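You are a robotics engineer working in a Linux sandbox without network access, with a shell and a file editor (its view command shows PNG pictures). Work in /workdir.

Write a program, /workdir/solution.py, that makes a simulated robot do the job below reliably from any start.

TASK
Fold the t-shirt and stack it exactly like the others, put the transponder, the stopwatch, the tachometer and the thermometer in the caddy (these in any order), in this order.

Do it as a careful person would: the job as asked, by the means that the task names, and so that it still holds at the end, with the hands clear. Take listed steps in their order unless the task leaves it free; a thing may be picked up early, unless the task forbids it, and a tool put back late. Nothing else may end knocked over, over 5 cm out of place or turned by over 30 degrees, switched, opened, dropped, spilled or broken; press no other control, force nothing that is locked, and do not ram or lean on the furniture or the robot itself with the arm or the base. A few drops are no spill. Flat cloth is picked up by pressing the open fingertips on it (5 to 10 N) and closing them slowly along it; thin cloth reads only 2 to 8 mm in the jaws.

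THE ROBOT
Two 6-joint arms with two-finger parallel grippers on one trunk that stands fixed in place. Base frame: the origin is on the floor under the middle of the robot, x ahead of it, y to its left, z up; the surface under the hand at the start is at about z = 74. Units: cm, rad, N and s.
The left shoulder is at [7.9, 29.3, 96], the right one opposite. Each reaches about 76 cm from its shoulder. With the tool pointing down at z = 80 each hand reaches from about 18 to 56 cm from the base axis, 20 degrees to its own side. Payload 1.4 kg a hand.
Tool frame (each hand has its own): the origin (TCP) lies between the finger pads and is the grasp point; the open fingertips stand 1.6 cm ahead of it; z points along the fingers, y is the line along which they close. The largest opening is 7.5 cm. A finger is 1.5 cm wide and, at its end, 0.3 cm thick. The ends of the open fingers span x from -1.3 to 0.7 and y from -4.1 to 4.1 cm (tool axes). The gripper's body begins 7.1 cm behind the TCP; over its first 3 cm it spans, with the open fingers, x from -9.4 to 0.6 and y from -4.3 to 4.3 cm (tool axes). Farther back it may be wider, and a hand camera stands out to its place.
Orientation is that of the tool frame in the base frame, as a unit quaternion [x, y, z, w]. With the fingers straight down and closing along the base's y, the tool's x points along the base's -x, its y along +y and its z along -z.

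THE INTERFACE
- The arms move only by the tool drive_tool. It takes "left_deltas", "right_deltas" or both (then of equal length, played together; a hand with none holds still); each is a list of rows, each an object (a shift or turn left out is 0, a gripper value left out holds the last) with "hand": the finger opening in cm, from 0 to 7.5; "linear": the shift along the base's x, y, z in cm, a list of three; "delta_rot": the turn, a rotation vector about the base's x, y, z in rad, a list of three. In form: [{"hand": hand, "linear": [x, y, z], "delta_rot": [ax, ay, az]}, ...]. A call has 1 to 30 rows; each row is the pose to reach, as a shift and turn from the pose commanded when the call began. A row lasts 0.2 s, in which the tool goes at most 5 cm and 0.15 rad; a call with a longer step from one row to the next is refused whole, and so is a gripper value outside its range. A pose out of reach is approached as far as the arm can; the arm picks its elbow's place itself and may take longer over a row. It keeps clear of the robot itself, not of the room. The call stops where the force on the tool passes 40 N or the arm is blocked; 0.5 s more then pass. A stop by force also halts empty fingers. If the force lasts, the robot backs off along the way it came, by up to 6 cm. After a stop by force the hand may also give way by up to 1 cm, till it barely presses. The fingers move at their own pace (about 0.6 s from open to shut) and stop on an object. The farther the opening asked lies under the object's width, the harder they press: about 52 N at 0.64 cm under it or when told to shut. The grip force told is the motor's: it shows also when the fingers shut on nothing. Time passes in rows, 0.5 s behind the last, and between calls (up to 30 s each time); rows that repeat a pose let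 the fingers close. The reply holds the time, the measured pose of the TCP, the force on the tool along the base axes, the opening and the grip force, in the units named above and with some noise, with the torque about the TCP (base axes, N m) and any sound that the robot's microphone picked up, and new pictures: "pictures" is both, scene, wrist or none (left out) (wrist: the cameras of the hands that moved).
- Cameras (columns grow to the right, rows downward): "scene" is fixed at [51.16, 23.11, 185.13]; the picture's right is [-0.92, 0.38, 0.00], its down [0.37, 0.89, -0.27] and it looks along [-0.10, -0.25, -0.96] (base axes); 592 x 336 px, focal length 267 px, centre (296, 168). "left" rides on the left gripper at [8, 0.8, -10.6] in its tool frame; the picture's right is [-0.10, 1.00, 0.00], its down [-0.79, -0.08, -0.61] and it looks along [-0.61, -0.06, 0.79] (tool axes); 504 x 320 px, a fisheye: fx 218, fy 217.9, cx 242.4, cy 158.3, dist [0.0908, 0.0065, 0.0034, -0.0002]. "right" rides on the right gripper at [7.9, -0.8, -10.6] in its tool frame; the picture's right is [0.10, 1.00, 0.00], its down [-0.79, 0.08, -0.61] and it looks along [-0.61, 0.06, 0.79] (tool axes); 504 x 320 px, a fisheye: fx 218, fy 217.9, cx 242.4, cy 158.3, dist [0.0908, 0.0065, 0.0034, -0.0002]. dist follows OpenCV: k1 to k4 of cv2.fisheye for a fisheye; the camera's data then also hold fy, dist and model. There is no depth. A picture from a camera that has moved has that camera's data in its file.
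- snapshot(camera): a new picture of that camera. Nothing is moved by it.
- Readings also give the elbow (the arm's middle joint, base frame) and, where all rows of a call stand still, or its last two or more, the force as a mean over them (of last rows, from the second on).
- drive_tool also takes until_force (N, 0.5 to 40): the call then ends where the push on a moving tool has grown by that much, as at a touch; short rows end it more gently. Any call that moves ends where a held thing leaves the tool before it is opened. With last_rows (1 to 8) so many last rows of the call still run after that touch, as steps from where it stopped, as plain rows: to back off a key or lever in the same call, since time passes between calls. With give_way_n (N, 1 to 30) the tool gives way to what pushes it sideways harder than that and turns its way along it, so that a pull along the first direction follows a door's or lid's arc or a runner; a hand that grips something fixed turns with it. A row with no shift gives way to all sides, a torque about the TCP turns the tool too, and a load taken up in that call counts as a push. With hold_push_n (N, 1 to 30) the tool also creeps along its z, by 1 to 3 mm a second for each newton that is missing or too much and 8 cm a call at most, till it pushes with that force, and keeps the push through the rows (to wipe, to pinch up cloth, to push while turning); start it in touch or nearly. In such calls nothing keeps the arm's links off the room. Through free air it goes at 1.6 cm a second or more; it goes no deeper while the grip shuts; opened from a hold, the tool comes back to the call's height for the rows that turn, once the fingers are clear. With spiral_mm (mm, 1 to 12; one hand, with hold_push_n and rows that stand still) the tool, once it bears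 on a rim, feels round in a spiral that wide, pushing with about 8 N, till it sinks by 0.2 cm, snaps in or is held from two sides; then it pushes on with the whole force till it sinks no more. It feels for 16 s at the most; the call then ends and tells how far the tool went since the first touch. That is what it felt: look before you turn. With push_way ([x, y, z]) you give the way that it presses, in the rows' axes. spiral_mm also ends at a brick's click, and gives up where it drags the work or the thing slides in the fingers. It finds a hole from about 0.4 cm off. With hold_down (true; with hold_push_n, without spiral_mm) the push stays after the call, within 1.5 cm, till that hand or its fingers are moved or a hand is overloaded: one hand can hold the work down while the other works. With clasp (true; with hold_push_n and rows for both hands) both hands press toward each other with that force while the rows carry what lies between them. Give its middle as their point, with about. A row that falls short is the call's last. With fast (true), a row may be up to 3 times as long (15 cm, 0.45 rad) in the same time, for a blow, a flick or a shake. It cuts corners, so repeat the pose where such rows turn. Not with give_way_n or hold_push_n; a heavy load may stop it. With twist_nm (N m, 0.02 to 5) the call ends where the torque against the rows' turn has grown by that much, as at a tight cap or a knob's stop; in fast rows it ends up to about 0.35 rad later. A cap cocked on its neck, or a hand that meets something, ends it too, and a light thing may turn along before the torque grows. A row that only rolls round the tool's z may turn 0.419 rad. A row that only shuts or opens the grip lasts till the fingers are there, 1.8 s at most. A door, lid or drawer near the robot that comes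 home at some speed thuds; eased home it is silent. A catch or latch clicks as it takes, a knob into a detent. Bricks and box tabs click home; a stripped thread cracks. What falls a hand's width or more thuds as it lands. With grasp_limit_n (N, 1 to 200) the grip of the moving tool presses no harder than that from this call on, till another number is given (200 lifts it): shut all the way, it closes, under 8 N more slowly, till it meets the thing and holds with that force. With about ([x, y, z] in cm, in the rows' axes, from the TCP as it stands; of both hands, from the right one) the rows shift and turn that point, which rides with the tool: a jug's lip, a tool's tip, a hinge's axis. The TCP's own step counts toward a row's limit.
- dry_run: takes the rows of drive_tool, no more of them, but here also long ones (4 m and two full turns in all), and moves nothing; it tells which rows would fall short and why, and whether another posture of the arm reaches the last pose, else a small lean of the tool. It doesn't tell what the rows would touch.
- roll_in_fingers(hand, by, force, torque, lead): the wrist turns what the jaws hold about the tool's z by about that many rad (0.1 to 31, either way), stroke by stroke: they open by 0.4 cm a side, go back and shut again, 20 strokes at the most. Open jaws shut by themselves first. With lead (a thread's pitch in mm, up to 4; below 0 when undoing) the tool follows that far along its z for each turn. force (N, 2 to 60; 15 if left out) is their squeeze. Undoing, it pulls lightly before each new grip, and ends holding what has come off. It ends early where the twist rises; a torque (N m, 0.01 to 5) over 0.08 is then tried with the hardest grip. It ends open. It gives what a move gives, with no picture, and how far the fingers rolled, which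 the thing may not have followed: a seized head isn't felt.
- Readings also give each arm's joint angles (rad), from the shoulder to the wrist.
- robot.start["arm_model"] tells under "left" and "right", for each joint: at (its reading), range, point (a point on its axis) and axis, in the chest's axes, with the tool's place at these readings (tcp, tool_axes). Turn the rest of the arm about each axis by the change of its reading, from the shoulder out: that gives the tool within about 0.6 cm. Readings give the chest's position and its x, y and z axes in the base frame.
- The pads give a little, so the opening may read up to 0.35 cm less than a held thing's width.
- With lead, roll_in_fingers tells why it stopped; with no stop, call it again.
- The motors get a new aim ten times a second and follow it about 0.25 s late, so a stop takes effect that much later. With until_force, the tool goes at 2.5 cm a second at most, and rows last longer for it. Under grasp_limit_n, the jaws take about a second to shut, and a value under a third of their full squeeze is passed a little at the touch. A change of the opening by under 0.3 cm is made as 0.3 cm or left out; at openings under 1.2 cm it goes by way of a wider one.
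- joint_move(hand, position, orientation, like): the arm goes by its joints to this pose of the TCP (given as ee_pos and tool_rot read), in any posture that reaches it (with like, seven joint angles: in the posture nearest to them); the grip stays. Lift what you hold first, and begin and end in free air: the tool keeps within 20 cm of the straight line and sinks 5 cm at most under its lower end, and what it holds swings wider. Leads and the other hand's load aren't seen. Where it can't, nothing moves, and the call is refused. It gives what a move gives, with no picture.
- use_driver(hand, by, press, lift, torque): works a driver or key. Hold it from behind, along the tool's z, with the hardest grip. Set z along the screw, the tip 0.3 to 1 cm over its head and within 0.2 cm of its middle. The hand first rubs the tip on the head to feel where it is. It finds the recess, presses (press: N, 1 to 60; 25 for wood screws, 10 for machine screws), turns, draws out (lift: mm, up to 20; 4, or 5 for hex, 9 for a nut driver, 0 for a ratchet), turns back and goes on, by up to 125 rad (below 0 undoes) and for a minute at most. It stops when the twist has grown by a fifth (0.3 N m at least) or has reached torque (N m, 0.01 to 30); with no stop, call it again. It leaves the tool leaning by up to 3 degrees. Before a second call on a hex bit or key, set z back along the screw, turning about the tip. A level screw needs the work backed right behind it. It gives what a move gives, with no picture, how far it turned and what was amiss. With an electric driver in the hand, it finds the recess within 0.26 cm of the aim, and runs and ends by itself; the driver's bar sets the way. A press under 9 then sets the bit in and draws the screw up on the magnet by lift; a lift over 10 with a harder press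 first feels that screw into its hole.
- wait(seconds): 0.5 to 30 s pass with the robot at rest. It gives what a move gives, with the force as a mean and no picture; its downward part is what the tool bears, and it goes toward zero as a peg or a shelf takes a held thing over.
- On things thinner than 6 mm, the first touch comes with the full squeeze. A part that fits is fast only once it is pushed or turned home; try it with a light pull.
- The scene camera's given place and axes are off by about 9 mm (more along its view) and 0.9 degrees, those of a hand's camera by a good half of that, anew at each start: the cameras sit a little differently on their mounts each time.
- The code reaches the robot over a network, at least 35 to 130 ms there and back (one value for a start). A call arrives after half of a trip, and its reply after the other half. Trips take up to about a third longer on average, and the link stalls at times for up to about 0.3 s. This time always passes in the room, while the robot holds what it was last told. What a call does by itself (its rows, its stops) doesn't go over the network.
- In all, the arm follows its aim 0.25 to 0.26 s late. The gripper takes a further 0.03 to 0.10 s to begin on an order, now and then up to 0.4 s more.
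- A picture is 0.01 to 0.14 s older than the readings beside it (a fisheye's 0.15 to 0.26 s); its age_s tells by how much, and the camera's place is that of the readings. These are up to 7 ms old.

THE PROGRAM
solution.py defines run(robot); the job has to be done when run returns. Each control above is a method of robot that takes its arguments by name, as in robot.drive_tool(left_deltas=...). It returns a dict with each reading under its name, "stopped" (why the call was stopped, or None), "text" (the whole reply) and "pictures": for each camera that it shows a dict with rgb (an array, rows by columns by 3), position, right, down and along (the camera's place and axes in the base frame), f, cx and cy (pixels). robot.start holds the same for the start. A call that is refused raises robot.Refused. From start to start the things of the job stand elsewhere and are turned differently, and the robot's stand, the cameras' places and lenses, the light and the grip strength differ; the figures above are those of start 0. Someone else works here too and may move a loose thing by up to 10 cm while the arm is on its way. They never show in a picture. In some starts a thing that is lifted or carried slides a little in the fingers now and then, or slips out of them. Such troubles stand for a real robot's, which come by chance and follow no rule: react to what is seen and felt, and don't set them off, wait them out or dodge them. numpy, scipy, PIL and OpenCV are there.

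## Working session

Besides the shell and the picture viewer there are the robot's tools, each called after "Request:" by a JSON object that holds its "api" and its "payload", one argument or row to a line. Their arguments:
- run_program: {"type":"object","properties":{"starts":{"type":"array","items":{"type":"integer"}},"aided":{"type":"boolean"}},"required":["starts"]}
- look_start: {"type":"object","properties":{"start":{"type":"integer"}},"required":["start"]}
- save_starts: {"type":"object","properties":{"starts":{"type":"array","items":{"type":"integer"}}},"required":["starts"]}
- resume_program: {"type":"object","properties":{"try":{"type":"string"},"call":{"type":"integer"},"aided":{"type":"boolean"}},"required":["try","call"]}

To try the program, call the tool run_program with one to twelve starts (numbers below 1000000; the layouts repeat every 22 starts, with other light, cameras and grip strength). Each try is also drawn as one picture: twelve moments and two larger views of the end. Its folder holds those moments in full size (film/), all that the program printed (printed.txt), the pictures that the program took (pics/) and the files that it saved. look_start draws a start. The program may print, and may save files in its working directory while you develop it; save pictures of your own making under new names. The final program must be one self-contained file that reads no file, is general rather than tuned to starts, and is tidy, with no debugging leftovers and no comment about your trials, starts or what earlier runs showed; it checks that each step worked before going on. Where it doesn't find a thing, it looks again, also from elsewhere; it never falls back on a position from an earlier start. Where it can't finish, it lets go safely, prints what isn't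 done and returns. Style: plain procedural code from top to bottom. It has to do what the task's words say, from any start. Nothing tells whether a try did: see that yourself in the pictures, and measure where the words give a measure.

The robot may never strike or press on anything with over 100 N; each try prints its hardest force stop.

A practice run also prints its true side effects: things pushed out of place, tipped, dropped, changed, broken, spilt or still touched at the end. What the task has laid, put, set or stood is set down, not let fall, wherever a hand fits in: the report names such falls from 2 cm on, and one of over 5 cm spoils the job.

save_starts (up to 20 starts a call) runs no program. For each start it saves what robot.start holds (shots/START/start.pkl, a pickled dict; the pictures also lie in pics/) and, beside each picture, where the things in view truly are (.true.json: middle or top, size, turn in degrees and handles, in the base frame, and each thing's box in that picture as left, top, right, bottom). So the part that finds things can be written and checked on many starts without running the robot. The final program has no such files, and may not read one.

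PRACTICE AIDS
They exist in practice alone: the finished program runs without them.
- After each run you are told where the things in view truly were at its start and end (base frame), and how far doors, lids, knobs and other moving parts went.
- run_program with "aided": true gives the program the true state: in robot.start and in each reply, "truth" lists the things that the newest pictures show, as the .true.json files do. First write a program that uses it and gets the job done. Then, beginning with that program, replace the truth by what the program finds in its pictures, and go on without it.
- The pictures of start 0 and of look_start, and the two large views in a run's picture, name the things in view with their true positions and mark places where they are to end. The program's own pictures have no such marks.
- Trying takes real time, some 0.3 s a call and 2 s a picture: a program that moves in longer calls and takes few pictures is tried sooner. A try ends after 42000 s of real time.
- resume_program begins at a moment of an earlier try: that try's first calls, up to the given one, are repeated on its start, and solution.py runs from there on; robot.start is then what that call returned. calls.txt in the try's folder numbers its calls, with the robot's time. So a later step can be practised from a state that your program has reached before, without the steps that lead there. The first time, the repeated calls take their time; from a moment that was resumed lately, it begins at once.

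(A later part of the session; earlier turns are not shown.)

View /workdir/v/s.png

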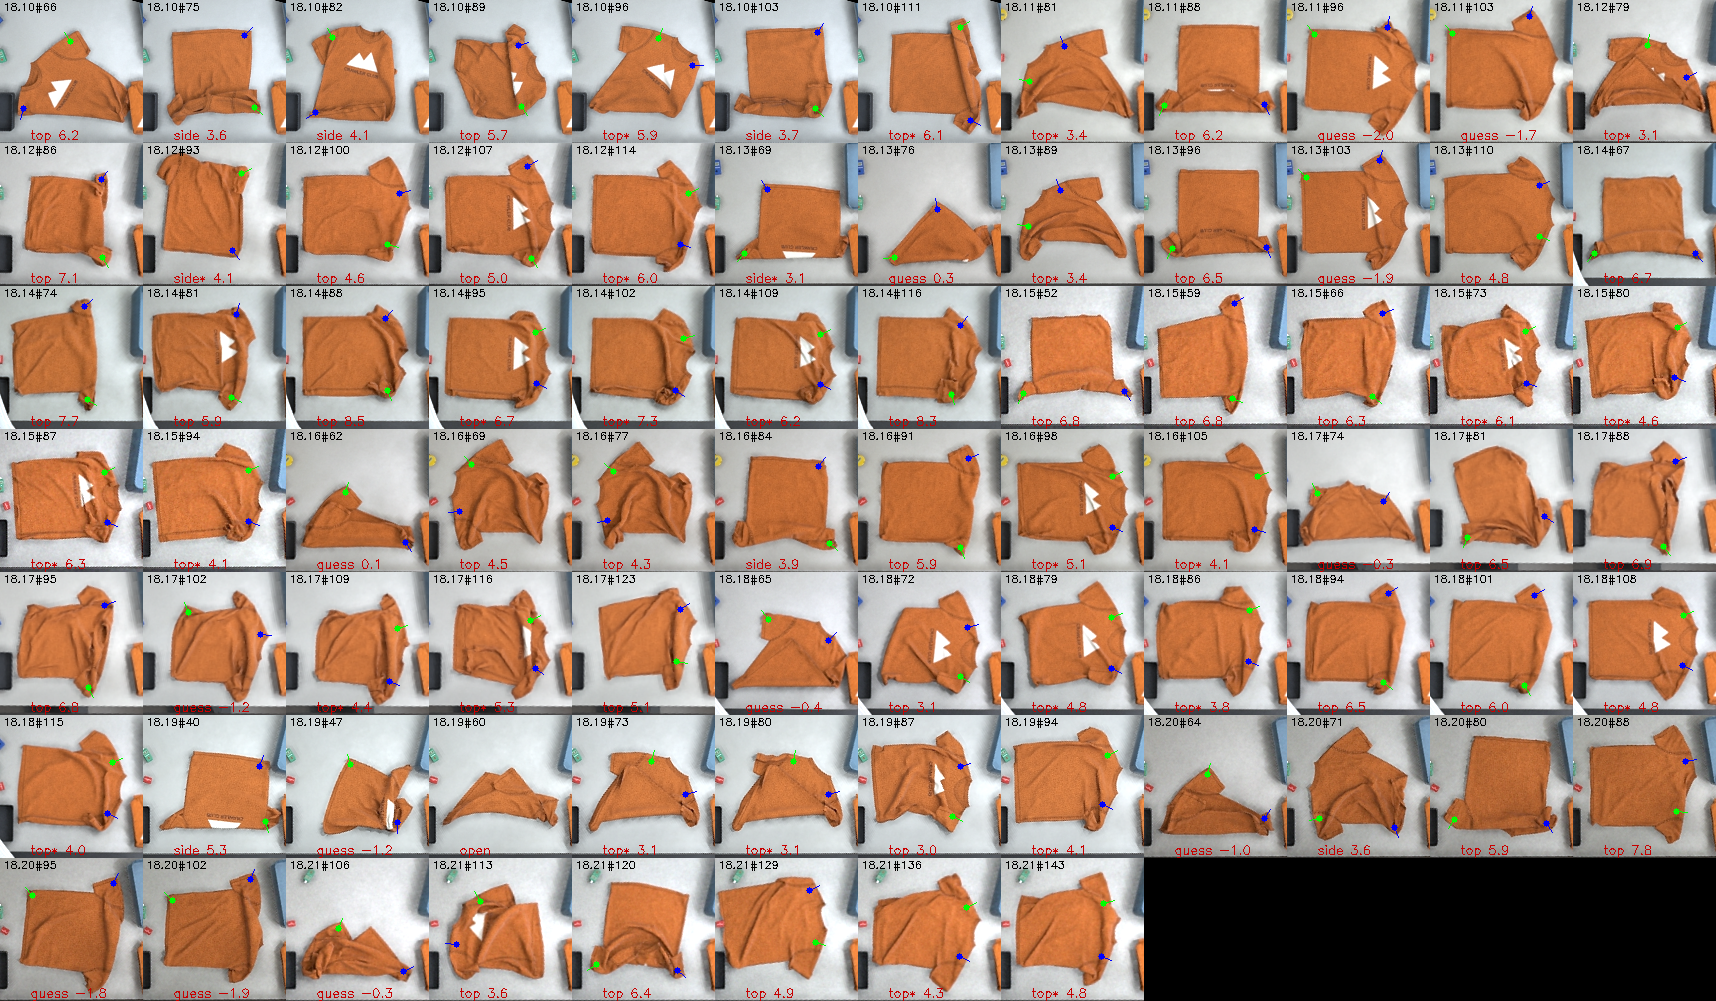

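```bash
cd /workdir && wc -l src/*.py && cat src/a_arm.py src/b_move.py
```

```text
  158 src/a_arm.py
  240 src/b_move.py
  105 src/c_cam.py
  120 src/d_cal.py
   59 src/dbg.py
  124 src/e_shape.py
  142 src/f_room.py
  121 src/g_pinch.py
  248 src/h_spread.py
  126 src/i_fold.py
  215 src/k_items.py
    5 src/var.py
   22 src/z_run.py
 1685 total
import itertools
import re

import numpy as np
import cv2
from scipy import ndimage, optimize, spatial
from scipy.spatial.transform import Rotation

TABLE = 74.0
SIDES = ("left", "right")
SIGN = {"left": 1.0, "right": -1.0}
OTHER = {"left": "right", "right": "left"}
UP = np.array([0.0, 0.0, 1.0])

# ---------------------------------------------------------------- arm geometry

ARM_BASE = {"left": np.array([6.0, 30.0, 96.0]), "right": np.array([6.0, -30.0, 96.0])}
UPPER_ARM, FOREARM, FOREARM_BEND, WRIST_LINK = 26.4, 25.23, 0.2402, 7.4
TOOL_OFFSET = np.array([4.39, 0.0, 16.64])
JOINT_LOW = np.array([-2.5, -1.53, 0.42, -1.535, -1.53, -2.059])
JOINT_HIGH = np.array([2.5, 2.05, 3.05, 1.535, 1.53, 2.059])
ROLL_LIMIT = 1.96


def unit(v):
    v = np.asarray(v, float)
    return v / max(np.linalg.norm(v), 1e-9)


def turn(vector):
    return cv2.Rodrigues(np.asarray(vector, float))[0]


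def arm_chain(side, q):
    """Shoulder, elbow, wrist, wrist centre and TCP, and the tool's axes, for six joint angles."""
    out = np.array([np.cos(q[0]), np.sin(q[0]), 0.0])
    across = np.array([-out[1], out[0], 0.0])
    shoulder = ARM_BASE[side] + 2.0 * out
    elbow = shoulder + UPPER_ARM * (np.sin(q[1]) * out + np.cos(q[1]) * UP)
    bend = q[1] + q[2] - FOREARM_BEND
    wrist = elbow + FOREARM * (np.sin(bend) * out + np.cos(bend) * UP)
    pitch = q[1] + q[2] + q[3]
    link = np.sin(pitch) * out + np.cos(pitch) * UP
    centre = wrist + WRIST_LINK * link
    z = np.cos(q[4]) * link + np.sin(q[4]) * across
    x, y = np.cos(pitch) * out - np.sin(pitch) * UP, np.cos(q[4]) * across - np.sin(q[4]) * link
    axes = np.array([x, y, z]).T @ turn(q[5] * UP)
    return np.array([shoulder, elbow, wrist, centre, centre + axes @ TOOL_OFFSET]), axes


def joints_for(side, position, axes):
    """Joint angles for a tool pose and their margin to the limits (below 0: out of reach)."""
    centre = position - axes @ TOOL_OFFSET - ARM_BASE[side]
    yaw = np.arctan2(centre[1], centre[0])
    out = np.array([np.cos(yaw), np.sin(yaw), 0.0])
    across = np.array([-out[1], out[0], 0.0])
    z = axes[:, 2]
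    pitch = np.arctan2(z @ out, z[2]) % (2 * np.pi)
    r = centre @ out - 2.0 - WRIST_LINK * np.sin(pitch)
    h = centre[2] - WRIST_LINK * np.cos(pitch)
    cosine = (r * r + h * h - UPPER_ARM ** 2 - FOREARM ** 2) / (2 * UPPER_ARM * FOREARM)
    bend = np.arccos(np.clip(cosine, -1, 0.99))
    lean = np.arctan2(r, h) - np.arctan2(FOREARM * np.sin(bend), UPPER_ARM + FOREARM * np.cos(bend))
    x = np.cos(pitch) * out - np.sin(pitch) * UP
    roll = np.arctan2(-axes[:, 1] @ x, axes[:, 0] @ x)
    q = np.array([yaw, lean, bend + FOREARM_BEND - 7 * max(cosine - 0.99, 0), pitch - lean - bend - FOREARM_BEND,
                  np.arcsin(np.clip(z @ across, -1, 1)), roll])
    return q, min((q - JOINT_LOW).min(), (JOINT_HIGH - q).min())


def tool_axes(yaw=0.0, tilt=0.0, heading=None):
    """Fingers down, turned by yaw about the vertical, then leaned by tilt toward heading."""
    heading = yaw if heading is None else heading
    lean = turn(tilt * np.array([np.sin(heading), -np.cos(heading), 0.0]))
    return lean @ turn(yaw * UP) @ np.diag([-1.0, 1.0, -1.0])


def bearing(side, point):
    return np.arctan2(point[1] - ARM_BASE[side][1], point[0] - ARM_BASE[side][0])


def wrapped(angle):
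    return (angle + np.pi) % (2 * np.pi) - np.pi


def level(angle):
    return np.array([np.cos(angle), np.sin(angle), 0.0])


def angle_of(vector):
    return np.arctan2(vector[1], vector[0])


def leaned(side, position, axes, lean):
    """The tool's axes leaned away from the shoulder and rolled into the wrist's range, and their margin."""
    axes = turn(lean * level(bearing(side, position) - np.pi / 2)) @ axes
    q, margin = joints_for(side, position, axes)
    for _ in range(3):
        if abs(q[5]) > ROLL_LIMIT + 0.02:
            axes = axes @ turn((np.sign(q[5]) * ROLL_LIMIT - q[5]) * UP)
            q, margin = joints_for(side, position, axes)
    return axes, margin


def within_reach(side, position, axes, margin=0.04, most=2.2):
    """The pose, with the fingers leaned only as far as the arm's reach demands."""
    position = np.asarray(position, float)
    for lean in sorted(0.12 * np.arange(-6, most / 0.12), key=abs):
        if leaned(side, position, axes, lean)[1] >= margin:
            for step in np.sign(lean) * np.array([0.06, 0.03, 0.015]) if lean else ():
                if leaned(side, position, axes, lean - step)[1] >= margin:
                    lean -= step
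            return position, leaned(side, position, axes, lean)[0]
    return position, axes


def pose_at(side, position, yaw=None, tilt=0.0):
    heading = bearing(side, position)
    return within_reach(side, position, tool_axes(heading if yaw is None else yaw, tilt, heading))


# Balls that cover an arm: link (upper arm, forearm, wrist, hand), place across and along the link, and radius.
BALLS = np.array([(0, 0, 26.6 * t, 5.5) for t in np.linspace(0, 1, 7)]
                 + [(1, 3.3 - 2 * t, 6.8 + 18.6 * t, 4.2) for t in np.linspace(0, 1, 5)]
                 + [(2, 0, 6.3, 4.2), (2, 6.3, 6.6, 3.5), (3, -0.6, -0.2, 1.6), (3, -2, -5.5, 3.9), (3, -5, -8, 4.6),
                    (3, -4, -13, 3.2), (3, 2.7, -12.9, 1.1), (3, 7.9, -12, 1.9)])
LINKS, RADII = BALLS[:, 0].astype(int), BALLS[:, 3]


def arm_balls(side, pose):
    """Centres of the balls that cover the arm and its hand in this pose."""
    q = joints_for(side, *pose)[0]
    chain = arm_chain(side, q)[0]
    along = np.diff(chain[:4], axis=0) / [[UPPER_ARM], [FOREARM], [WRIST_LINK]]
    across = along @ turn(np.pi / 2 * level(q[0] + np.pi / 2))
    return (np.vstack([chain[:3], pose[0]])[LINKS] + BALLS[:, 1:2] * np.vstack([across, pose[1][:, 0]])[LINKS]
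            + BALLS[:, 2:3] * np.vstack([along, pose[1][:, 2]])[LINKS])


def arm_gaps(balls):
    """The distances between the balls of one arm and those of the other."""
    return (spatial.distance.cdist(balls["left"], balls["right"]) - RADII[:, None] - RADII).ravel()


def box_gaps(boxes, points):
    """Distances of points from upright boxes (x, y, angle, half length, half width, top); below 0 inside."""
    boxes, points = np.array(list(boxes)), np.asarray(points)[:, :, None]
    local = (points[:, 0] - boxes[:, 0] + 1j * (points[:, 1] - boxes[:, 1])) * np.exp(-1j * boxes[:, 2])
    beyond = np.array([np.abs(local.real) - boxes[:, 3], np.abs(local.imag) - boxes[:, 4], points[:, 2] - boxes[:, 5]])
    return (np.linalg.norm(np.maximum(beyond, 0), axis=0) + np.minimum(beyond.max(0), 0)).min(1)


def room_gaps(boxes, balls):
    """The distances of an arm's balls from the boxes, of the hand from the table, and of its camera from the shoulder."""
    return np.hstack([(box_gaps(boxes, balls) - RADII)[6:], (balls[:, 2] - RADII - TABLE)[-4:],
                      np.linalg.norm(balls[-1] - balls[0]) - 7.5])



# ---------------------------------------------------------------- moving

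FINGERTIP = np.array([0.2, 0.0, 1.6])
FULL_REACH, ARM_CLEARANCE, ROOM_CLEARANCE = 77.0, 3.6, 1.5
JOINT_STIFFNESS = np.repeat([8000.0, 1000.0], 3)
TOUCH_LEVEL = TABLE + 0.3


def measured(rig, side):
    reply = rig["reply"]
    return np.array(reply[side + "_ee_pos"], float), Rotation.from_quat(reply[side + "_tool_rot"]).as_matrix()


def tool_at(side, q):
    chain, axes = arm_chain(side, q)
    return chain[-1], axes


def true_tip(rig, side):
    """Where the fingertips are, with the calibrated errors of the joints allowed for."""
    return fingertip(tool_at(side, joints_for(side, *measured(rig, side))[0] + rig["fixes"][side][:6]))


def aimed(rig, side, pose, force=0.0):
    """What to command so that the soft arm truly takes this pose and bears down there with that force."""
    q, margin = joints_for(side, *pose)
    if margin < -0.05:
        return pose
    heights = np.array([fingertip(tool_at(side, q + step))[2] for step in 0.01 * np.eye(7, 6)])
    give = force * (heights[:6] - heights[6]) / 0.01 / JOINT_STIFFNESS
    return tool_at(side, np.clip(q - rig["fixes"][side][:6] - give, JOINT_LOW + 0.02, JOINT_HIGH - 0.02))


def opening(rig, side):
    return rig["reply"][side + "_finger_gap"]


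def turn_between(a, b):
    return Rotation.from_matrix(b @ a.T).as_rotvec()


def leg(start, goals, step):
    """Poses that take the hands together along straight lines, at most step cm at a time."""
    ends = {s: (joints_for(s, *start[s])[0], joints_for(s, *goals[s])[0]) for s in goals}
    track = [goals]
    for _ in range(4):
        worst = max(max(np.linalg.norm(b[s][0] - a[s][0]) / step, np.linalg.norm(turn_between(a[s][1], b[s][1])) / 0.145)
                    for a, b in zip([start] + track, track) for s in goals)
        if worst <= 1 or len(track) > 40:
            break
        count = min(int(np.ceil(len(track) * worst)), 2 * len(track) + 30)
        track = [{s: within_reach(s, (1 - t) * start[s][0] + t * goals[s][0], arm_chain(s, a + t * (b - a))[1], 0.02, 0.7)
                  for s, (a, b) in ends.items()} for t in np.arange(1, count) / count] + [goals]
    return track


def rows_to(rig, start, poses, caution, split=True):
    """The rows of one short step, with the hands leaned aside where they would meet the robot or a joint would end."""
    balls = {s: arm_balls(s, pose) for s, pose in {**rig["aim"], **poses}.items()}
    if arm_gaps(balls).min() < ARM_CLEARANCE + caution - 1 or any(
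            joints_for(s, *poses[s])[1] < 0.01 + 0.03 * caution
            or np.linalg.norm(turn_between(start[s][1], poses[s][1])) > 0.5
            or room_gaps([rig["boxes"]["plate"]], balls[s]).min() < 0.5 + caution
            or room_gaps([rig["boxes"]["bound"]], balls[s]).min() < -0.5 for s in poses):
        wishes = {s: (fingertip(poses[s]), poses[s][1]) for s in poses}
        poses = arranged(rig, wishes, start, even=3, caution=caution, leeway=0.3)[0]
    moves = {s: (poses[s][0] - start[s][0], turn_between(start[s][1], poses[s][1])) for s in poses}
    pace = np.clip(min((box_gaps([rig["boxes"]["bound"]], balls[s]) - RADII).min() for s in poses) / 5, 0.3, 1)
    count = int(max(max(np.linalg.norm(shift) / 4.95, np.linalg.norm(spin) / 0.148)
                    for shift, spin in moves.values()) / pace) + 1
    rows = [start]
    for t in np.arange(1, count + 1) / count:
        row = {s: (start[s][0] + t * shift, turn(t * spin) @ start[s][1]) for s, (shift, spin) in moves.items()}
        rows += rows_to(rig, rows[-1], row, caution, False) if split and count > 1 else [row]
    return rows[1:]


def safe_rows(rig, steps, caution):
    """The rows, as poses and finger openings, that lead from the commanded poses through these steps."""
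    rows, last = [(rig["aim"], {})], None
    for poses, hands in steps:
        rows += [(row, hands) for row in ([rows[-1][0]] if poses is last else rows_to(rig, rows[-1][0], poses, caution))]
        last = poses
    return rows[1:]


def as_deltas(rig, rows):
    return {s + "_deltas": [dict({"hand": float(hands[s])} if s in hands else {},
                                 linear=(poses[s][0] - rig["aim"][s][0]).tolist(),
                                 delta_rot=turn_between(rig["aim"][s][1], poses[s][1]).tolist())
                            for poses, hands in rows] for s in rows[0][0]}


def stage(poses=None, hands=None, step=4.8, hold=0):
    """One part of a motion: poses to go to, finger openings, cm a row, and rows of rest behind it."""
    return poses or {}, hands or {}, step, hold


def drive(rig, *stages, **options):
    """Plays the stages one after the other, going on where the arm merely lags. False if it met or lost something."""
    now = {s: rig["aim"][s] for s in SIDES if any(s in part[0] or s in part[1] for part in stages)}
    steps, caution = [], 0
    for poses, hands, step, hold in stages:
        for goals in leg(now, poses, step) if poses else []:
            now = {**now, **goals}
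            steps.append((now, hands))
        steps += [(now, hands)] * (hold + (not poses))
    rows, hitches = safe_rows(rig, steps, caution), 0
    while rows:
        deltas = as_deltas(rig, rows[:30])
        try:
            if caution < 3 and "fall short" in rig["robot"].dry_run(**deltas)["text"]:
                caution += 1.5
                rows = safe_rows(rig, rows, caution)
                continue
            rig["reply"] = reply = rig["robot"].drive_tool(**deltas, **options)
        except rig["robot"].Refused:
            note("REFUSED !!", traceback.format_exc()[-300:])
            return False
        if not reply["stopped"] and "out of reach" not in reply["text"]:
            rig["aim"].update(rows[:30][-1][0])
            rows = rows[30:]
            continue
        rig["aim"].update({s: measured(rig, s) for s in now})
        rig["aim unsure"], hitches = True, hitches + 1
        last = re.search(r"row (\d+)", reply["text"])
        if not last or hitches > 3 or re.search("on something|force on the tool|left the tool", reply["text"]):
            return False
        rows = safe_rows(rig, rows[int(last[1]) - bool(reply["stopped"]):], caution + 0.7 * hitches)
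    return True


def shifted(rig, sides, shift):
    """The commanded poses of these hands, shifted."""
    return {s: within_reach(s, rig["aim"][s][0] + shift, rig["aim"][s][1]) for s in sides}



def tip_pose(point, axes):
    """The pose that puts the fingertips on this point."""
    return np.asarray(point, float) - axes @ FINGERTIP, axes


def fingertip(pose):
    return pose[0] + pose[1] @ FINGERTIP


def failed_before(rig, pose):
    """How many of the grips that have failed were made in about this pose."""
    return sum(np.linalg.norm(position - pose[0]) < 2.5 and np.linalg.norm(turn_between(axes, pose[1])) < 0.3
               for position, axes in rig["failed grips"])


def yaw_of(axes):
    return angle_of(axes[:, 1]) - np.pi / 2


def arranged(rig, wishes, seeds=None, even=0.0, square=1.0, caution=0.0, leeway=np.inf):
    """Poses with the fingertips on the wished points, turned as near to the wished axes as reach and room allow.

    even keeps both fingertips at one height, square keeps the way they close, and leeway limits the turn away from the
    seeds. Also gives what the compromise costs."""
    if leeway > 1:
        seeds = {s: within_reach(s, *tip_pose(wishes[s][0], (seeds or wishes)[s][1])) for s in wishes}
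    balls, margin = {s: arm_balls(s, rig["aim"][s]) for s in SIDES}, 0.12 + 0.02 * caution

    def poses_at(x):
        return {s: tip_pose(wishes[s][0], turn(spin) @ seeds[s][1]) for s, spin in zip(wishes, x.reshape(-1, 3))}

    def strain(x):
        parts = [0.15 * x]
        for s, pose in poses_at(x).items():
            balls[s], off = arm_balls(s, pose), pose[1] - wishes[s][1]
            q = joints_for(s, *pose)[0]
            parts += [square * off[:, 1], off[:, 2], 15 * (q - np.clip(q, JOINT_LOW + margin, JOINT_HIGH - margin)),
                      [even * off[2, 1]],
                      1.5 * np.maximum(ROOM_CLEARANCE + caution - room_gaps(rig["boxes"].values(), balls[s]), 0)]
        return np.concatenate(parts + [1.5 * np.maximum(ARM_CLEARANCE + caution - arm_gaps(balls), 0)])

    best = optimize.least_squares(strain, np.full(3 * len(wishes), 0.05), bounds=(-leeway, leeway), ftol=0.003,
                                  max_nfev=25)
    return poses_at(best.x), best.cost


def way_through(rig, path, steps):
    """Stages that take the fingertips through wished points and axes, at so many cm a row."""
    poses, stages = rig["aim"], []
    for wishes, step in zip(path, np.broadcast_to(steps, len(path))):
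        beyond = {s: max(np.linalg.norm(wishes[s][0] - ARM_BASE[s]) - FULL_REACH, 0) for s in wishes}
        poses = arranged(rig, {s: (point - beyond[s] * unit(point - ARM_BASE[s]), axes)
                               for s, (point, axes) in wishes.items()}, poses)[0]
        stages.append(stage({s: aimed(rig, s, pose) for s, pose in poses.items()}, step=step))
    return stages


def glide(rig, path, steps=4.0):
    return drive(rig, *way_through(rig, path, steps))


def free_way(rig, goals, hands=None, hold=0):
    """Stages that take empty hands to these poses: together if they keep clear so, else one after the other."""
    def clearance(order):
        now, gaps = dict(rig["aim"]), [ARM_CLEARANCE - 0.7]
        for part in order:
            for row in leg(now, part, 4.8):
                now = {**now, **row}
                gaps.append(arm_gaps({s: arm_balls(s, now[s]) for s in SIDES}).min())
        return min(gaps)

    order = [goals]
    if len(goals) > 1 and clearance(order) < ARM_CLEARANCE - 0.7:
        order = max([order] + [[{s: goals[s]}, {OTHER[s]: goals[OTHER[s]]}] for s in SIDES], key=clearance)
    return [stage(part, hands) for part in order[:-1]] + [stage(order[-1], hands, hold=hold)]



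def part_hands(rig):
    """Moves the hands straight up and apart, one after the other."""
    balls = {s: arm_balls(s, measured(rig, s)) for s in SIDES}
    left, right = divmod(arm_gaps(balls).argmin(), len(BALLS))
    for s in SIDES:
        way = SIGN[s] * unit(balls["left"][left] - balls["right"][right]) + UP
        rig["reply"] = rig["robot"].drive_tool(**{s + "_deltas": [{"linear": (k * way).tolist()} for k in (1, 2, 3, 4)]})
        rig["aim"][s], rig["aim unsure"] = measured(rig, s), True


def withdraw(rig, goals, hands=None):
    """Takes the empty hands up and to poses in free air; after a stop, their readings there tell what is commanded."""
    for _ in range(3):
        low = [s for s in goals if measured(rig, s)[0][2] < TABLE + 9]
        if low:
            drive(rig, stage(shifted(rig, low, 9 * UP), step=2.5))
        if drive(rig, *free_way(rig, goals, hands)):
            if rig.pop("aim unsure", False):
                rig["aim"] = {s: measured(rig, s) for s in SIDES}
            return
        part_hands(rig)
```

```bash
cd /workdir && cat src/g_pinch.py src/h_spread.py
```

```text
# ---------------------------------------------------------------- pinching cloth

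CLOTH_IN_JAWS = 0.08
NEAREST_X = 20.5
# Kinds of pinch: how far inside the edge one finger presses, the opening, how much lower the other is, and the force.
SHEET = {"bite": 2.8, "gap": 5.2, "dip": 0.3, "force": 6}
HEAP = {"bite": 3.2, "gap": 5.8, "dip": 0.4, "force": 6}
LAYERS = {"bite": 2.8, "gap": 5.4, "dip": 0.6, "force": 6}


def things_on_table(rig):
    return [box for name, box in rig["boxes"].items() if name != "plate"]


def table_gaps(rig, points):
    """How far points of the table are from the things that stand on it."""
    return box_gaps(things_on_table(rig), np.insert(np.asarray(points)[:, :2], 2, TABLE - 9, axis=1))


def edge_spot(rig, mask, target, kind, inward=None):
    """The point a bite inside the cloth's free edge where that is nearest to target, and the way inward there."""
    outline = outline_of(mask)
    crowding = np.maximum(2.2 - table_gaps(rig, outline), 0) + np.maximum(NEAREST_X - 1.5 - outline[:, 0], 0)
    point = outline[(np.linalg.norm(outline - target[:2], axis=1) + 9 * crowding).argmin()]
    way = unit(PLAN[mask & (np.linalg.norm(PLAN - point, axis=2) < 5)].mean(0) - point)
    return clear_spot(rig, point + kind["bite"] * way, angle_of(way) if inward is None else inward, kind)


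def clear_spot(rig, point, inward, kind):
    """The spot with its way inward turned till the outer finger comes down clear of other things."""
    point, angles = at_height(point, TOUCH_LEVEL), inward + 0.2 * np.arange(-7, 8)
    outer = np.array([point - kind["gap"] * level(angle) for angle in angles])
    crowding = np.maximum(2.2 - table_gaps(rig, outer), 0) + np.maximum(NEAREST_X - 3 - outer[:, 0], 0)
    return point, angles[(np.abs(angles - inward) + 2 * crowding).argmin()]


def held(point, yaw, travel=0.0, lead=0.0):
    """A wish for fingertips at the point, with the hand leaning ahead of them along the direction of travel."""
    return np.asarray(point, float), tool_axes(yaw, lead, travel + np.pi)


def plan_pinch(rig, spots, kind, turns=None, square=1.0):
    """Axes for pinching each hand's spot that leave its wrist room for the turn to come, and their cost."""
    def wishes(side):
        (point, inward), spin = spots[side], turns[side] if turns else 0
        for roll in wrapped(inward + np.array([0.5, -0.5]) * np.pi - bearing(side, point)):
            wish = held(point - 1.5 * level(inward), roll + bearing(side, point), inward,
                        -kind["dip"] / kind["gap"])
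            yield wish, (max(abs(roll) - 1.7, 0) ** 2 + 0.5 * max(abs(roll + spin) - 1.7, 0) ** 2 + 0.03 * roll ** 2
                         + failed_before(rig, (point, wish[1])))

    best = (None, np.inf)
    for choice in sorted(itertools.product(*map(wishes, spots)), key=lambda choice: sum(c[1] for c in choice)):
        strain = sum(c[1] for c in choice)
        if strain + 0.15 < best[1]:
            poses, cost = arranged(rig, {s: c[0] for s, c in zip(spots, choice)}, even=7, square=square)
            best = min(best, ({s: poses[s][1] for s in spots}, strain + cost), key=lambda plan: plan[1])
    return best


def holding(rig):
    return [s for s in SIDES if s in rig["shut on cloth"] and opening(rig, s) > CLOTH_IN_JAWS]


def let_go(rig, ways, gap=3.5):
    """Opens the fingers, strokes the edge that they held along each hand's way, and takes them up."""
    rig["shut on cloth"] -= set(ways)
    ends = {}
    for s, way in ways.items():
        tip = true_tip(rig, s)
        end = np.maximum(tip + way + 2 * UP, [min(tip[0], NEAREST_X), -np.inf, 0])
        ends[s] = end + max(3.5 - box_gaps(things_on_table(rig), [end])[0], 0) * UP
    path = [{s: (ends[s], rig["aim"][s][1]) for s in ways},
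            {s: (np.maximum(ends[s] + 8 * UP, [NEAREST_X + 1, -np.inf, 0]), rig["aim"][s][1]) for s in ways}]
    drive(rig, stage(hands=dict.fromkeys(ways, gap)), *way_through(rig, path, (2.2, 4.5)))


def pinch(rig, spots, plan, kind):
    """Presses one fingertip on each spot and draws the other toward it from outside. True if all hands hold cloth."""
    def at(height, width, force=0.0):
        poses = {}
        for s in sides:
            (point, inward), closing = spots[s], plan[s][:, 1] * np.sign(plan[s][:, 1] @ level(spots[s][1]))
            point = (point + deeper * level(inward) - closing * [1, 1, 0] * width / 2
                     + (height + abs(closing[2]) * width / 2) * UP)
            poses[s] = aimed(rig, s, within_reach(s, *tip_pose(point, plan[s])), force)
        return poses, {s: width for s in sides}

    note("PINCH", {s: (spots[s][0][:2], round(spots[s][1], 2), plan[s][:, 2].round(2).tolist(), round(yaw_of(plan[s]), 2)) for s in spots})
    sides, gap, deeper = list(spots), kind["gap"], 0
    approach = free_way(rig, *at(11, gap))
    for deeper in (0, 1.3):
        force = kind["force"] + 1.5 * deeper
        if not (drive(rig, *approach, stage(*at(3, gap), step=2.1), stage(*at(0, gap), step=1.1),
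                      stage(*at(0, gap, force), step=2))
                and all(true_tip(rig, s)[2] < spots[s][0][2] + 2.3 + kind["dip"] / 2 for s in sides)
                and drive(rig, *[stage(*at(0, width, force)) for width in np.linspace(gap, 0, int(gap / 1.2) + 1)[1:]],
                          stage(hands={s: 0 for s in sides}))):
            break
        rig["shut on cloth"] |= set(sides)
        sides, approach = [s for s in spots if s not in holding(rig)], []
        if not sides:
            return True
    rig["failed grips"] += [(spots[s][0], plan[s]) for s in sides]
    let_go(rig, {s: -3 * level(spots[s][1]) for s in spots})
    return False


def put_down(rig):
    """After a slip or a stop: lowers into the free space whatever the hands still hold up, and lets go."""
    sides = [s for s in holding(rig) if true_tip(rig, s)[2] > TABLE + 12]
    if len(sides) == 1:
        let_go(rig, {OTHER[sides[0]]: 0})
        drive(rig, stage({OTHER[sides[0]]: parked(rig, OTHER[sides[0]])}))
    if sides:
        across = {s: rig["middle"] + 10 * SIGN[s] * (len(sides) - 1) for s in sides}
        glide(rig, [{s: held([x, across[s], z], bearing(s, [x, across[s]])) for s in sides}
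                    for x, z in ((52, max(true_tip(rig, sides[0])[2], TABLE + 30)), (32, TABLE + 5))], 4.8)
    let_go(rig, dict.fromkeys(sides or SIDES, 0))


# ---------------------------------------------------------------- spreading the shirt

HANG_Z = 135.0
CHEST_X = 43.0
# Where the flat shirt is gripped, an outside point that lies nearest to that place, and the middle of the rim that shows it.
GRIPS = {"hem corner": [(13.9, 2.0), (21.0, -5.0), HEM_CORNER], "hem fold": [(9.8, 2.8), (9.8, -1.0), HEM_CORNER],
         "sleeve": [(21.0, 36.2), (25.0, 42.5), CUFF_TOP], "shoulder": [(17.0, 38.8), (19.5, 43.0), (3, 45)],
         "shoulder fold": [(11.2, 41.6), (12.9, 45.5), (3, 45)]}


def watch_pose(rig, side):
    return pose_at(side, [33, rig["middle"] + 23 * SIGN[side], 98], -0.7 * SIGN[side], 0.9)


def hanging_length(picture, top):
    """How far the cloth in a hand's picture hangs down below the point top."""
    mask = morph(colour_mask(cv2.blur(balanced(picture), (3, 3)), "cloth"), cv2.MORPH_OPEN, 1)
    eye, forward, lengths = picture["position"], unit((top - picture["position"]) * [1, 1, 0]), [25]
    for patch in patches(mask, 60):
        d = rays(picture, pixels_of(patch))
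        points = eye + d * ((top - eye) @ forward / np.maximum(d @ forward, 0.01))[:, None]
        if np.median(np.linalg.norm(points[:, :2] - top[:2], axis=1)) < 11:
            lengths.append(top[2] - points[:, 2].min())
    return min(max(lengths), 54)


def corners_of(rig, mask):
    """Places where the cloth's edge juts out, and how sharply; far ones count more, as they hung free when it was laid."""
    outline, corners = outline_of(mask), []
    fullness = cv2.filter2D(mask.astype(np.float32), -1, disc(5 / CELL) / disc(5 / CELL).sum())
    score = (0.004 * np.minimum(outline[:, 0], 62) - np.maximum(value_at(fullness, outline), 0.25)
             + 0.01 * np.minimum(np.linalg.norm(outline - PLAN[mask].mean(0), axis=1), 14)
             - 0.1 * np.maximum(4 - table_gaps(rig, outline), 0))
    for point, _ in rig["failed grips"][-6:]:
        score[np.linalg.norm(outline - point[:2], axis=1) < 6] -= 0.15
    for _ in range(6):
        corners.append((outline[score.argmax()], score.max()))
        score[np.linalg.norm(outline - corners[-1][0], axis=1) < 7] -= 1
    return corners


def pick_up_corner(rig, mask):
    """One hand takes a corner of the heap. Gives that hand, or None."""
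    for corner, _ in corners_of(rig, mask):
        spot = edge_spot(rig, mask, corner, HEAP)
        plans = {s: plan_pinch(rig, {s: spot}, HEAP) for s in SIDES}
        side = min(SIDES, key=lambda s: plans[s][1])
        if plans[side][1] < 2:
            break
    return side if pinch(rig, {side: spot}, plans[side][0], HEAP) else None


def take_far_end(rig, holder):
    """The holder hangs the shirt up and trails its end over the table, where the other hand takes it.

    Gives the length of cloth between the hands, or None."""
    taker = OTHER[holder]
    top, away = np.array([47, rig["middle"] + 7 * SIGN[taker], HANG_Z]), np.array([0, SIGN[holder], 0])
    rising = at_height((rig["aim"][holder][0] * 2 + top) / 3, max(rig["aim"][holder][0][2], TABLE + 26))
    drive(rig, stage({holder: pose_at(holder, rising), taker: parked(rig, taker)}),
          stage({holder: pose_at(holder, top), taker: watch_pose(rig, taker)}, {taker: 7}, hold=2))
    if holding(rig) != [holder]:
        return None
    length = hanging_length(take_picture(rig, taker), fingertip(measured(rig, holder)))
    note("LENGTH", round(length, 1), brief())
    end = at_height(top + 30 * away, TABLE + max(length - 19, 8))
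    drive(rig, stage({holder: pose_at(holder, at_height(top + away, TABLE + length + 2))}),
          stage({holder: pose_at(holder, end, -0.8 * SIGN[holder])}, step=4))
    mask = shirt_mask(rig, take_picture(rig, "scene"))[0]
    if mask is None or holding(rig) != [holder]:
        return None
    spots = {taker: edge_spot(rig, mask, end - 200 * away, HEAP)}
    return length - 2.5 if pinch(rig, spots, plan_pinch(rig, spots, HEAP)[0], HEAP) else None


def trailing(drop):
    """How a hand trails so much hanging cloth onto the table: rows of way still to go, height, lean ahead and pace."""
    top = min(drop + 15, 53)
    return np.array([(drop + 13, top, 0, 3), (drop + 10, top - 4, 0, 3.5), (drop + 4.5, drop + 1, 0, 4.4),
                     (drop / 2 + 0.5, drop / 2, 0.2, 4.4), (5, 5.5, 0.45, 4), (0, 2.2, 0.6, 2)])


def doubling(width):
    """Likewise for a shirt held by a fold line: its low side is trailed backward, and this width is laid over that."""
    turning = 1.7 * width - 9.6
    return np.array([(turning - 31, width + 20, 0, 2.5), (turning - 27, width + 16, 0, 2), (turning - 12, width + 2.5, 0, 3.3),
                     (turning - 2, width - 0.8, 0, 3), (turning, width - 1.5, 0, 0.8), (width - 4, width - 3, 0.1, 3),
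                     (8, 5, 0.3, 3.3), (0, 2.5, 0.4, 1.8)])


def lay_out(ends, profiles, travel, yaws, final_yaws):
    """The path on which the hands follow their profiles, till the fingertips are at their ends."""
    path = [{} for _ in profiles["left"]]
    for s in SIDES:
        for i, (back, height, lead, _) in enumerate(profiles[s]):
            point = at_height(ends[s], TABLE + height) - back * level(travel)
            point[0] = np.clip(point[0], NEAREST_X, 73.5 - 1.5 * i)
            path[i][s] = held(point, yaws[s] if height > 6 else final_yaws[s], travel, lead)
    return path


def open_up(rig, holder):
    """From a hold in one hand: takes the shirt by two far ends, pulls it open and lays it down."""
    for last in (False, False, True):
        span = take_far_end(rig, holder)
        if span is None:
            return put_down(rig)
        taker = OTHER[holder]
        lifted = {taker: held([47, rig["middle"] + (span - 25) * SIGN[taker], TABLE + 32], -SIGN[taker]),
                  holder: held([47, rig["middle"] + 21 * SIGN[holder], TABLE + 32], -SIGN[holder])}
        if span > 43 or last:
            break
        glide(rig, [lifted], 4.8)
        let_go(rig, {holder: [0, 6 * SIGN[holder], 0]})
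        holder = taker
    yaws = {s: -1.2 * SIGN[s] for s in SIDES}
    paths = [lay_out({s: [27, rig["middle"] + SIGN[s] * width / 2] for s in SIDES}, dict.fromkeys(SIDES, trailing(24)),
                     np.pi, yaws, yaws) for width in (span, min(span, 43))]
    if glide(rig, [lifted] + paths[0][1:4] + paths[1][4:], 4.4):
        return let_go(rig, dict.fromkeys(SIDES, 5 * level(np.pi)))
    return put_down(rig)


def awkwardness(rig, frame):
    """How badly a flat shirt lies with its collar to the left: askew, too near or far, or with no room to be gripped."""
    fingers = placed(frame, [(-9.8, -2.4), (9.8, -2.4), (-13.2, 46.4), (13.2, 46.4), (17.6, -1.7)])
    crowding = np.append(np.maximum(2 - table_gaps(rig, placed(frame, SHIRT_RIM[0][::4])), 0) / 2,
                         np.maximum(3.2 - table_gaps(rig, fingers), 0))
    return (crowding ** 2).sum() + 40 * frame[2] ** 2 + 0.1 * (placed(frame, [0, 36])[0] - CHEST_X) ** 2


def best_place(rig):
    """The frame in which the flat shirt lies best."""
    frames = [np.append([CHEST_X + x, rig["middle"] + y] - placed([0, 0, angle], [0, 36]) * [1, 0.62], angle)
              for x in (0, 2, 4) for y in sorted(np.arange(-6, 6.1, 0.5), key=abs) for angle in 0.06 * np.arange(-4, 5)]
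    return min(frames, key=lambda frame: awkwardness(rig, frame))


def choose_lay(rig, lays):
    """The lay that costs least, the arms' strain included, with its twist and the axes for its pinch; or None."""
    best = {"cost": 9}
    for lay in sorted(lays, key=lambda lay: lay["cost"])[:8]:
        spots, ends = lay["spots"], lay["ends"]
        twist = wrapped(angle_of(ends["left"] - ends["right"]) - angle_of(spots["left"][0] - spots["right"][0]))
        crossing = sum(max(-SIGN[s] * bearing(s, spots[s][0]) - 1.15, 0) for s in SIDES)
        cost = lay["cost"] + 0.1 * twist ** 2 + 20 * max(abs(twist) - 2.1, 0) + 4 * crossing
        if cost < best["cost"]:
            plan, strain = plan_pinch(rig, spots, SHEET, dict.fromkeys(SIDES, twist))
            note("OPTION", lay["name"], lay["over"], round(cost, 2), "twist", round(twist, 2), "travel", round(lay["travel"], 2), "plan", round(strain, 2))
            if strain < 3.5 and cost + 0.6 * strain < best["cost"]:
                best = dict(lay, cost=cost + 0.6 * strain, twist=twist, plan=plan)
    return best if "plan" in best else None


def lay_anew(rig, lay):
    """Takes the shirt at the lay's two spots, hangs it up and lays it down. True if it was held to the end."""
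    spots, plan, twist, travel = lay["spots"], lay["plan"], lay["twist"], lay["travel"]
    note("RELAY", lay["name"], lay["ends"], round(travel, 1), lay["over"])
    if not pinch(rig, spots, plan, SHEET):
        return False
    folds = lay["name"] == "fold"
    skew = {s: 0 if folds else (yaw_of(plan[s]) + twist - travel) % np.pi - np.pi / 2 for s in SIDES}
    yaws = {s: yaw_of(plan[s]) + twist - skew[s] for s in SIDES}
    path = lay_out(lay["ends"], lay["profiles"], travel, yaws, {s: yaws[s] + skew[s] * (1 - 2 * lay["over"]) for s in SIDES})
    start, top = (np.mean([points[s][0] for s in SIDES], 0) for points in (spots, path[0]))
    lift = []
    for share, height in ((0.02, 0.15), (0.3, 0.5), (0.75, 0.95)):
        arms = {s: (1 - height) * turn(share * twist * UP) @ (spots[s][0] - start)
                + height * turn((share - 1) * twist * UP) @ (path[0][s][0] - top) for s in SIDES}
        lift.append({s: held(start + [share, share, height] * (top - start) + arms[s],
                             yaw_of(plan[s]) + share * (twist - skew[s])) for s in SIDES})
    if not glide(rig, lift + path, (4, 4.8, 4.8, *lay["profiles"]["left"][:, 3])):
        put_down(rig)
        return False
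    note("LANDED", {s: true_tip(rig, s) - path[-1][s][0] for s in spots}, folds and peek(rig))
    line = at_height(unit(lay["ends"]["left"] - lay["ends"]["right"]), 0)
    let_go(rig, {s: 3 * SIGN[s] * line if folds else 5.5 * level(travel) for s in SIDES})
    return True


def grip_on(rig, mask, frame, name, side):
    """A grip on one side of the shirt: its spot, its place on the flat shirt, and the doubt that the cloth lies cleanly."""
    place, target, centre = np.array(GRIPS[name]) * [side, 1]
    local, misfit = fit_stretch(mask, centre, 10.5, frame)
    local = local if misfit < 0.24 else frame
    spot = edge_spot(rig, mask, placed(local, target), SHEET)
    off = seen_from(local, spot[0]) - place
    return {"spot": spot, "place": place + np.clip(off, -5, 5), "frame": local,
            "doubt": min(10 * max(misfit - 0.14, 0) + 0.3 * max(np.linalg.norm(off) - 1.5, 0), 4)}


def lay_by(name, cost, grips, goal, mirror, travel, profile):
    """A lay that brings the left and the right hand's grips, pulled taut, to their places in the goal frame."""
    places = [grip["place"] * [mirror, 1] for grip in grips]
    ends, apart = placed(goal, places), np.linalg.norm(grips[0]["spot"][0] - grips[1]["spot"][0])
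    length = np.linalg.norm(ends[0] - ends[1])
    span = max(np.clip(apart + 3, length - 3.7, length + 0.3), apart)
    return {"name": name, "cost": cost, "travel": travel, "over": mirror < 0,
            "spots": {s: grip["spot"] for s, grip in zip(SIDES, grips)},
            "ends": {s: ends.mean(0) + SIGN[s] * span / 2 * unit(ends[0] - ends[1]) for s in SIDES},
            "profiles": {s: profile(abs(u), v) for s, (u, v) in zip(SIDES, places)}}


def shortfall(a, b):
    """How much nearer two grips lie to each other than on the flat shirt, beyond what a wrinkle explains."""
    return max(np.linalg.norm(a["place"] - b["place"]) - np.linalg.norm(a["spot"][0] - b["spot"][0]) - 3, 0)


def lays_by_shape(rig, mask, frame, face_up, done):
    """The ways to lay a shirt whose shape is known; each costs about the number of lays that it leaves to do."""
    grips = {(name, side): grip_on(rig, mask, frame, name, side) for name in GRIPS for side in (1, -1)}
    sideways, lengthways, lays = rig["place"], np.array([66, rig["middle"] + 2, np.pi / 2]), []
    neck_doubt = min(grips["shoulder fold", side]["doubt"] for side in (1, -1))
    for side in (1, -1):
        ends = [grips["shoulder fold", side], grips["hem fold", side]]
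        if face_up and value_at(mask, placed(ends[0]["frame"], [15 * side, 37])):
            astray = abs(side * ends[0]["place"][0] - GRIPS["shoulder fold"][0][0]) + abs(side * ends[1]["place"][0] - GRIPS["hem fold"][0][0])
            cost = (0.6 + 1.5 * (ends[0]["doubt"] + ends[1]["doubt"]) + 0.4 * shortfall(*ends) + max(astray - 0.8, 0)
                    + 0.3 * (grips["hem corner", -side]["doubt"] + grips["shoulder fold", -side]["doubt"])
                    + 0.1 * grips["sleeve", side]["doubt"] + BIAS * side)
            lays.append(lay_by("fold", cost, ends, sideways, 1, sideways[2] + np.pi * (side < 0), lambda u, v: doubling(2 * u)))
        ends = [grips["shoulder" if grips["shoulder", side]["doubt"] < 1 else "sleeve", side], grips["hem corner", side]]
        cost = (3 - (face_up == (side < 0)) + 0.1 * ends[0]["doubt"] + 0.5 * ends[1]["doubt"] ** 2 + 0.1 * shortfall(*ends)
                + (side < 0) * (0.5 * done[-3:].count(("side", False)) + face_up * min(neck_doubt, 1.3)))
        lays.append(lay_by("side", cost, ends, sideways, -side, sideways[2] + np.pi, lambda u, v: trailing(16.5 + u)))
        for name, extra, weight in (("shoulder fold", 0, 0.9), ("sleeve", 1.3, 0.2)):
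            ends = [grips[name, side], grips[name, -side]]
            cost = 3.8 - (face_up == (side > 0)) + extra + weight * (ends[0]["doubt"] + ends[1]["doubt"])
            cost += sum(last[0] == "top" for last in done[-2:])
            lays.append(lay_by("top", cost, ends, lengthways, side, np.pi, lambda u, v: trailing(v)))
    note("CLEAN", {name: [round(grips[name, side]["doubt"], 1) for side in (1, -1)] for name in GRIPS})
    return lays


def lays_by_corners(rig, mask):
    """The ways to lay the half open shirt by two corners that may be the ends of one of its sides."""
    lays = []
    for (a, sharp_a), (b, sharp_b) in itertools.combinations(corners_of(rig, mask), 2):
        spots = dict(zip(SIDES, (edge_spot(rig, mask, point, SHEET) for point in sorted((a, b), key=lambda p: -p[1]))))
        span = np.linalg.norm(spots["left"][0] - spots["right"][0])
        if 24 < span < 42:
            lays.append({"name": "guess", "cost": -1 - 10 * (sharp_a + sharp_b) + 0.08 * abs(span - 34), "spots": spots,
                         "ends": {s: np.array([26, rig["middle"] + SIGN[s] * span / 2]) for s in SIDES},
                         "profiles": dict.fromkeys(SIDES, trailing(34)), "travel": np.pi, "over": False})
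    return lays
```

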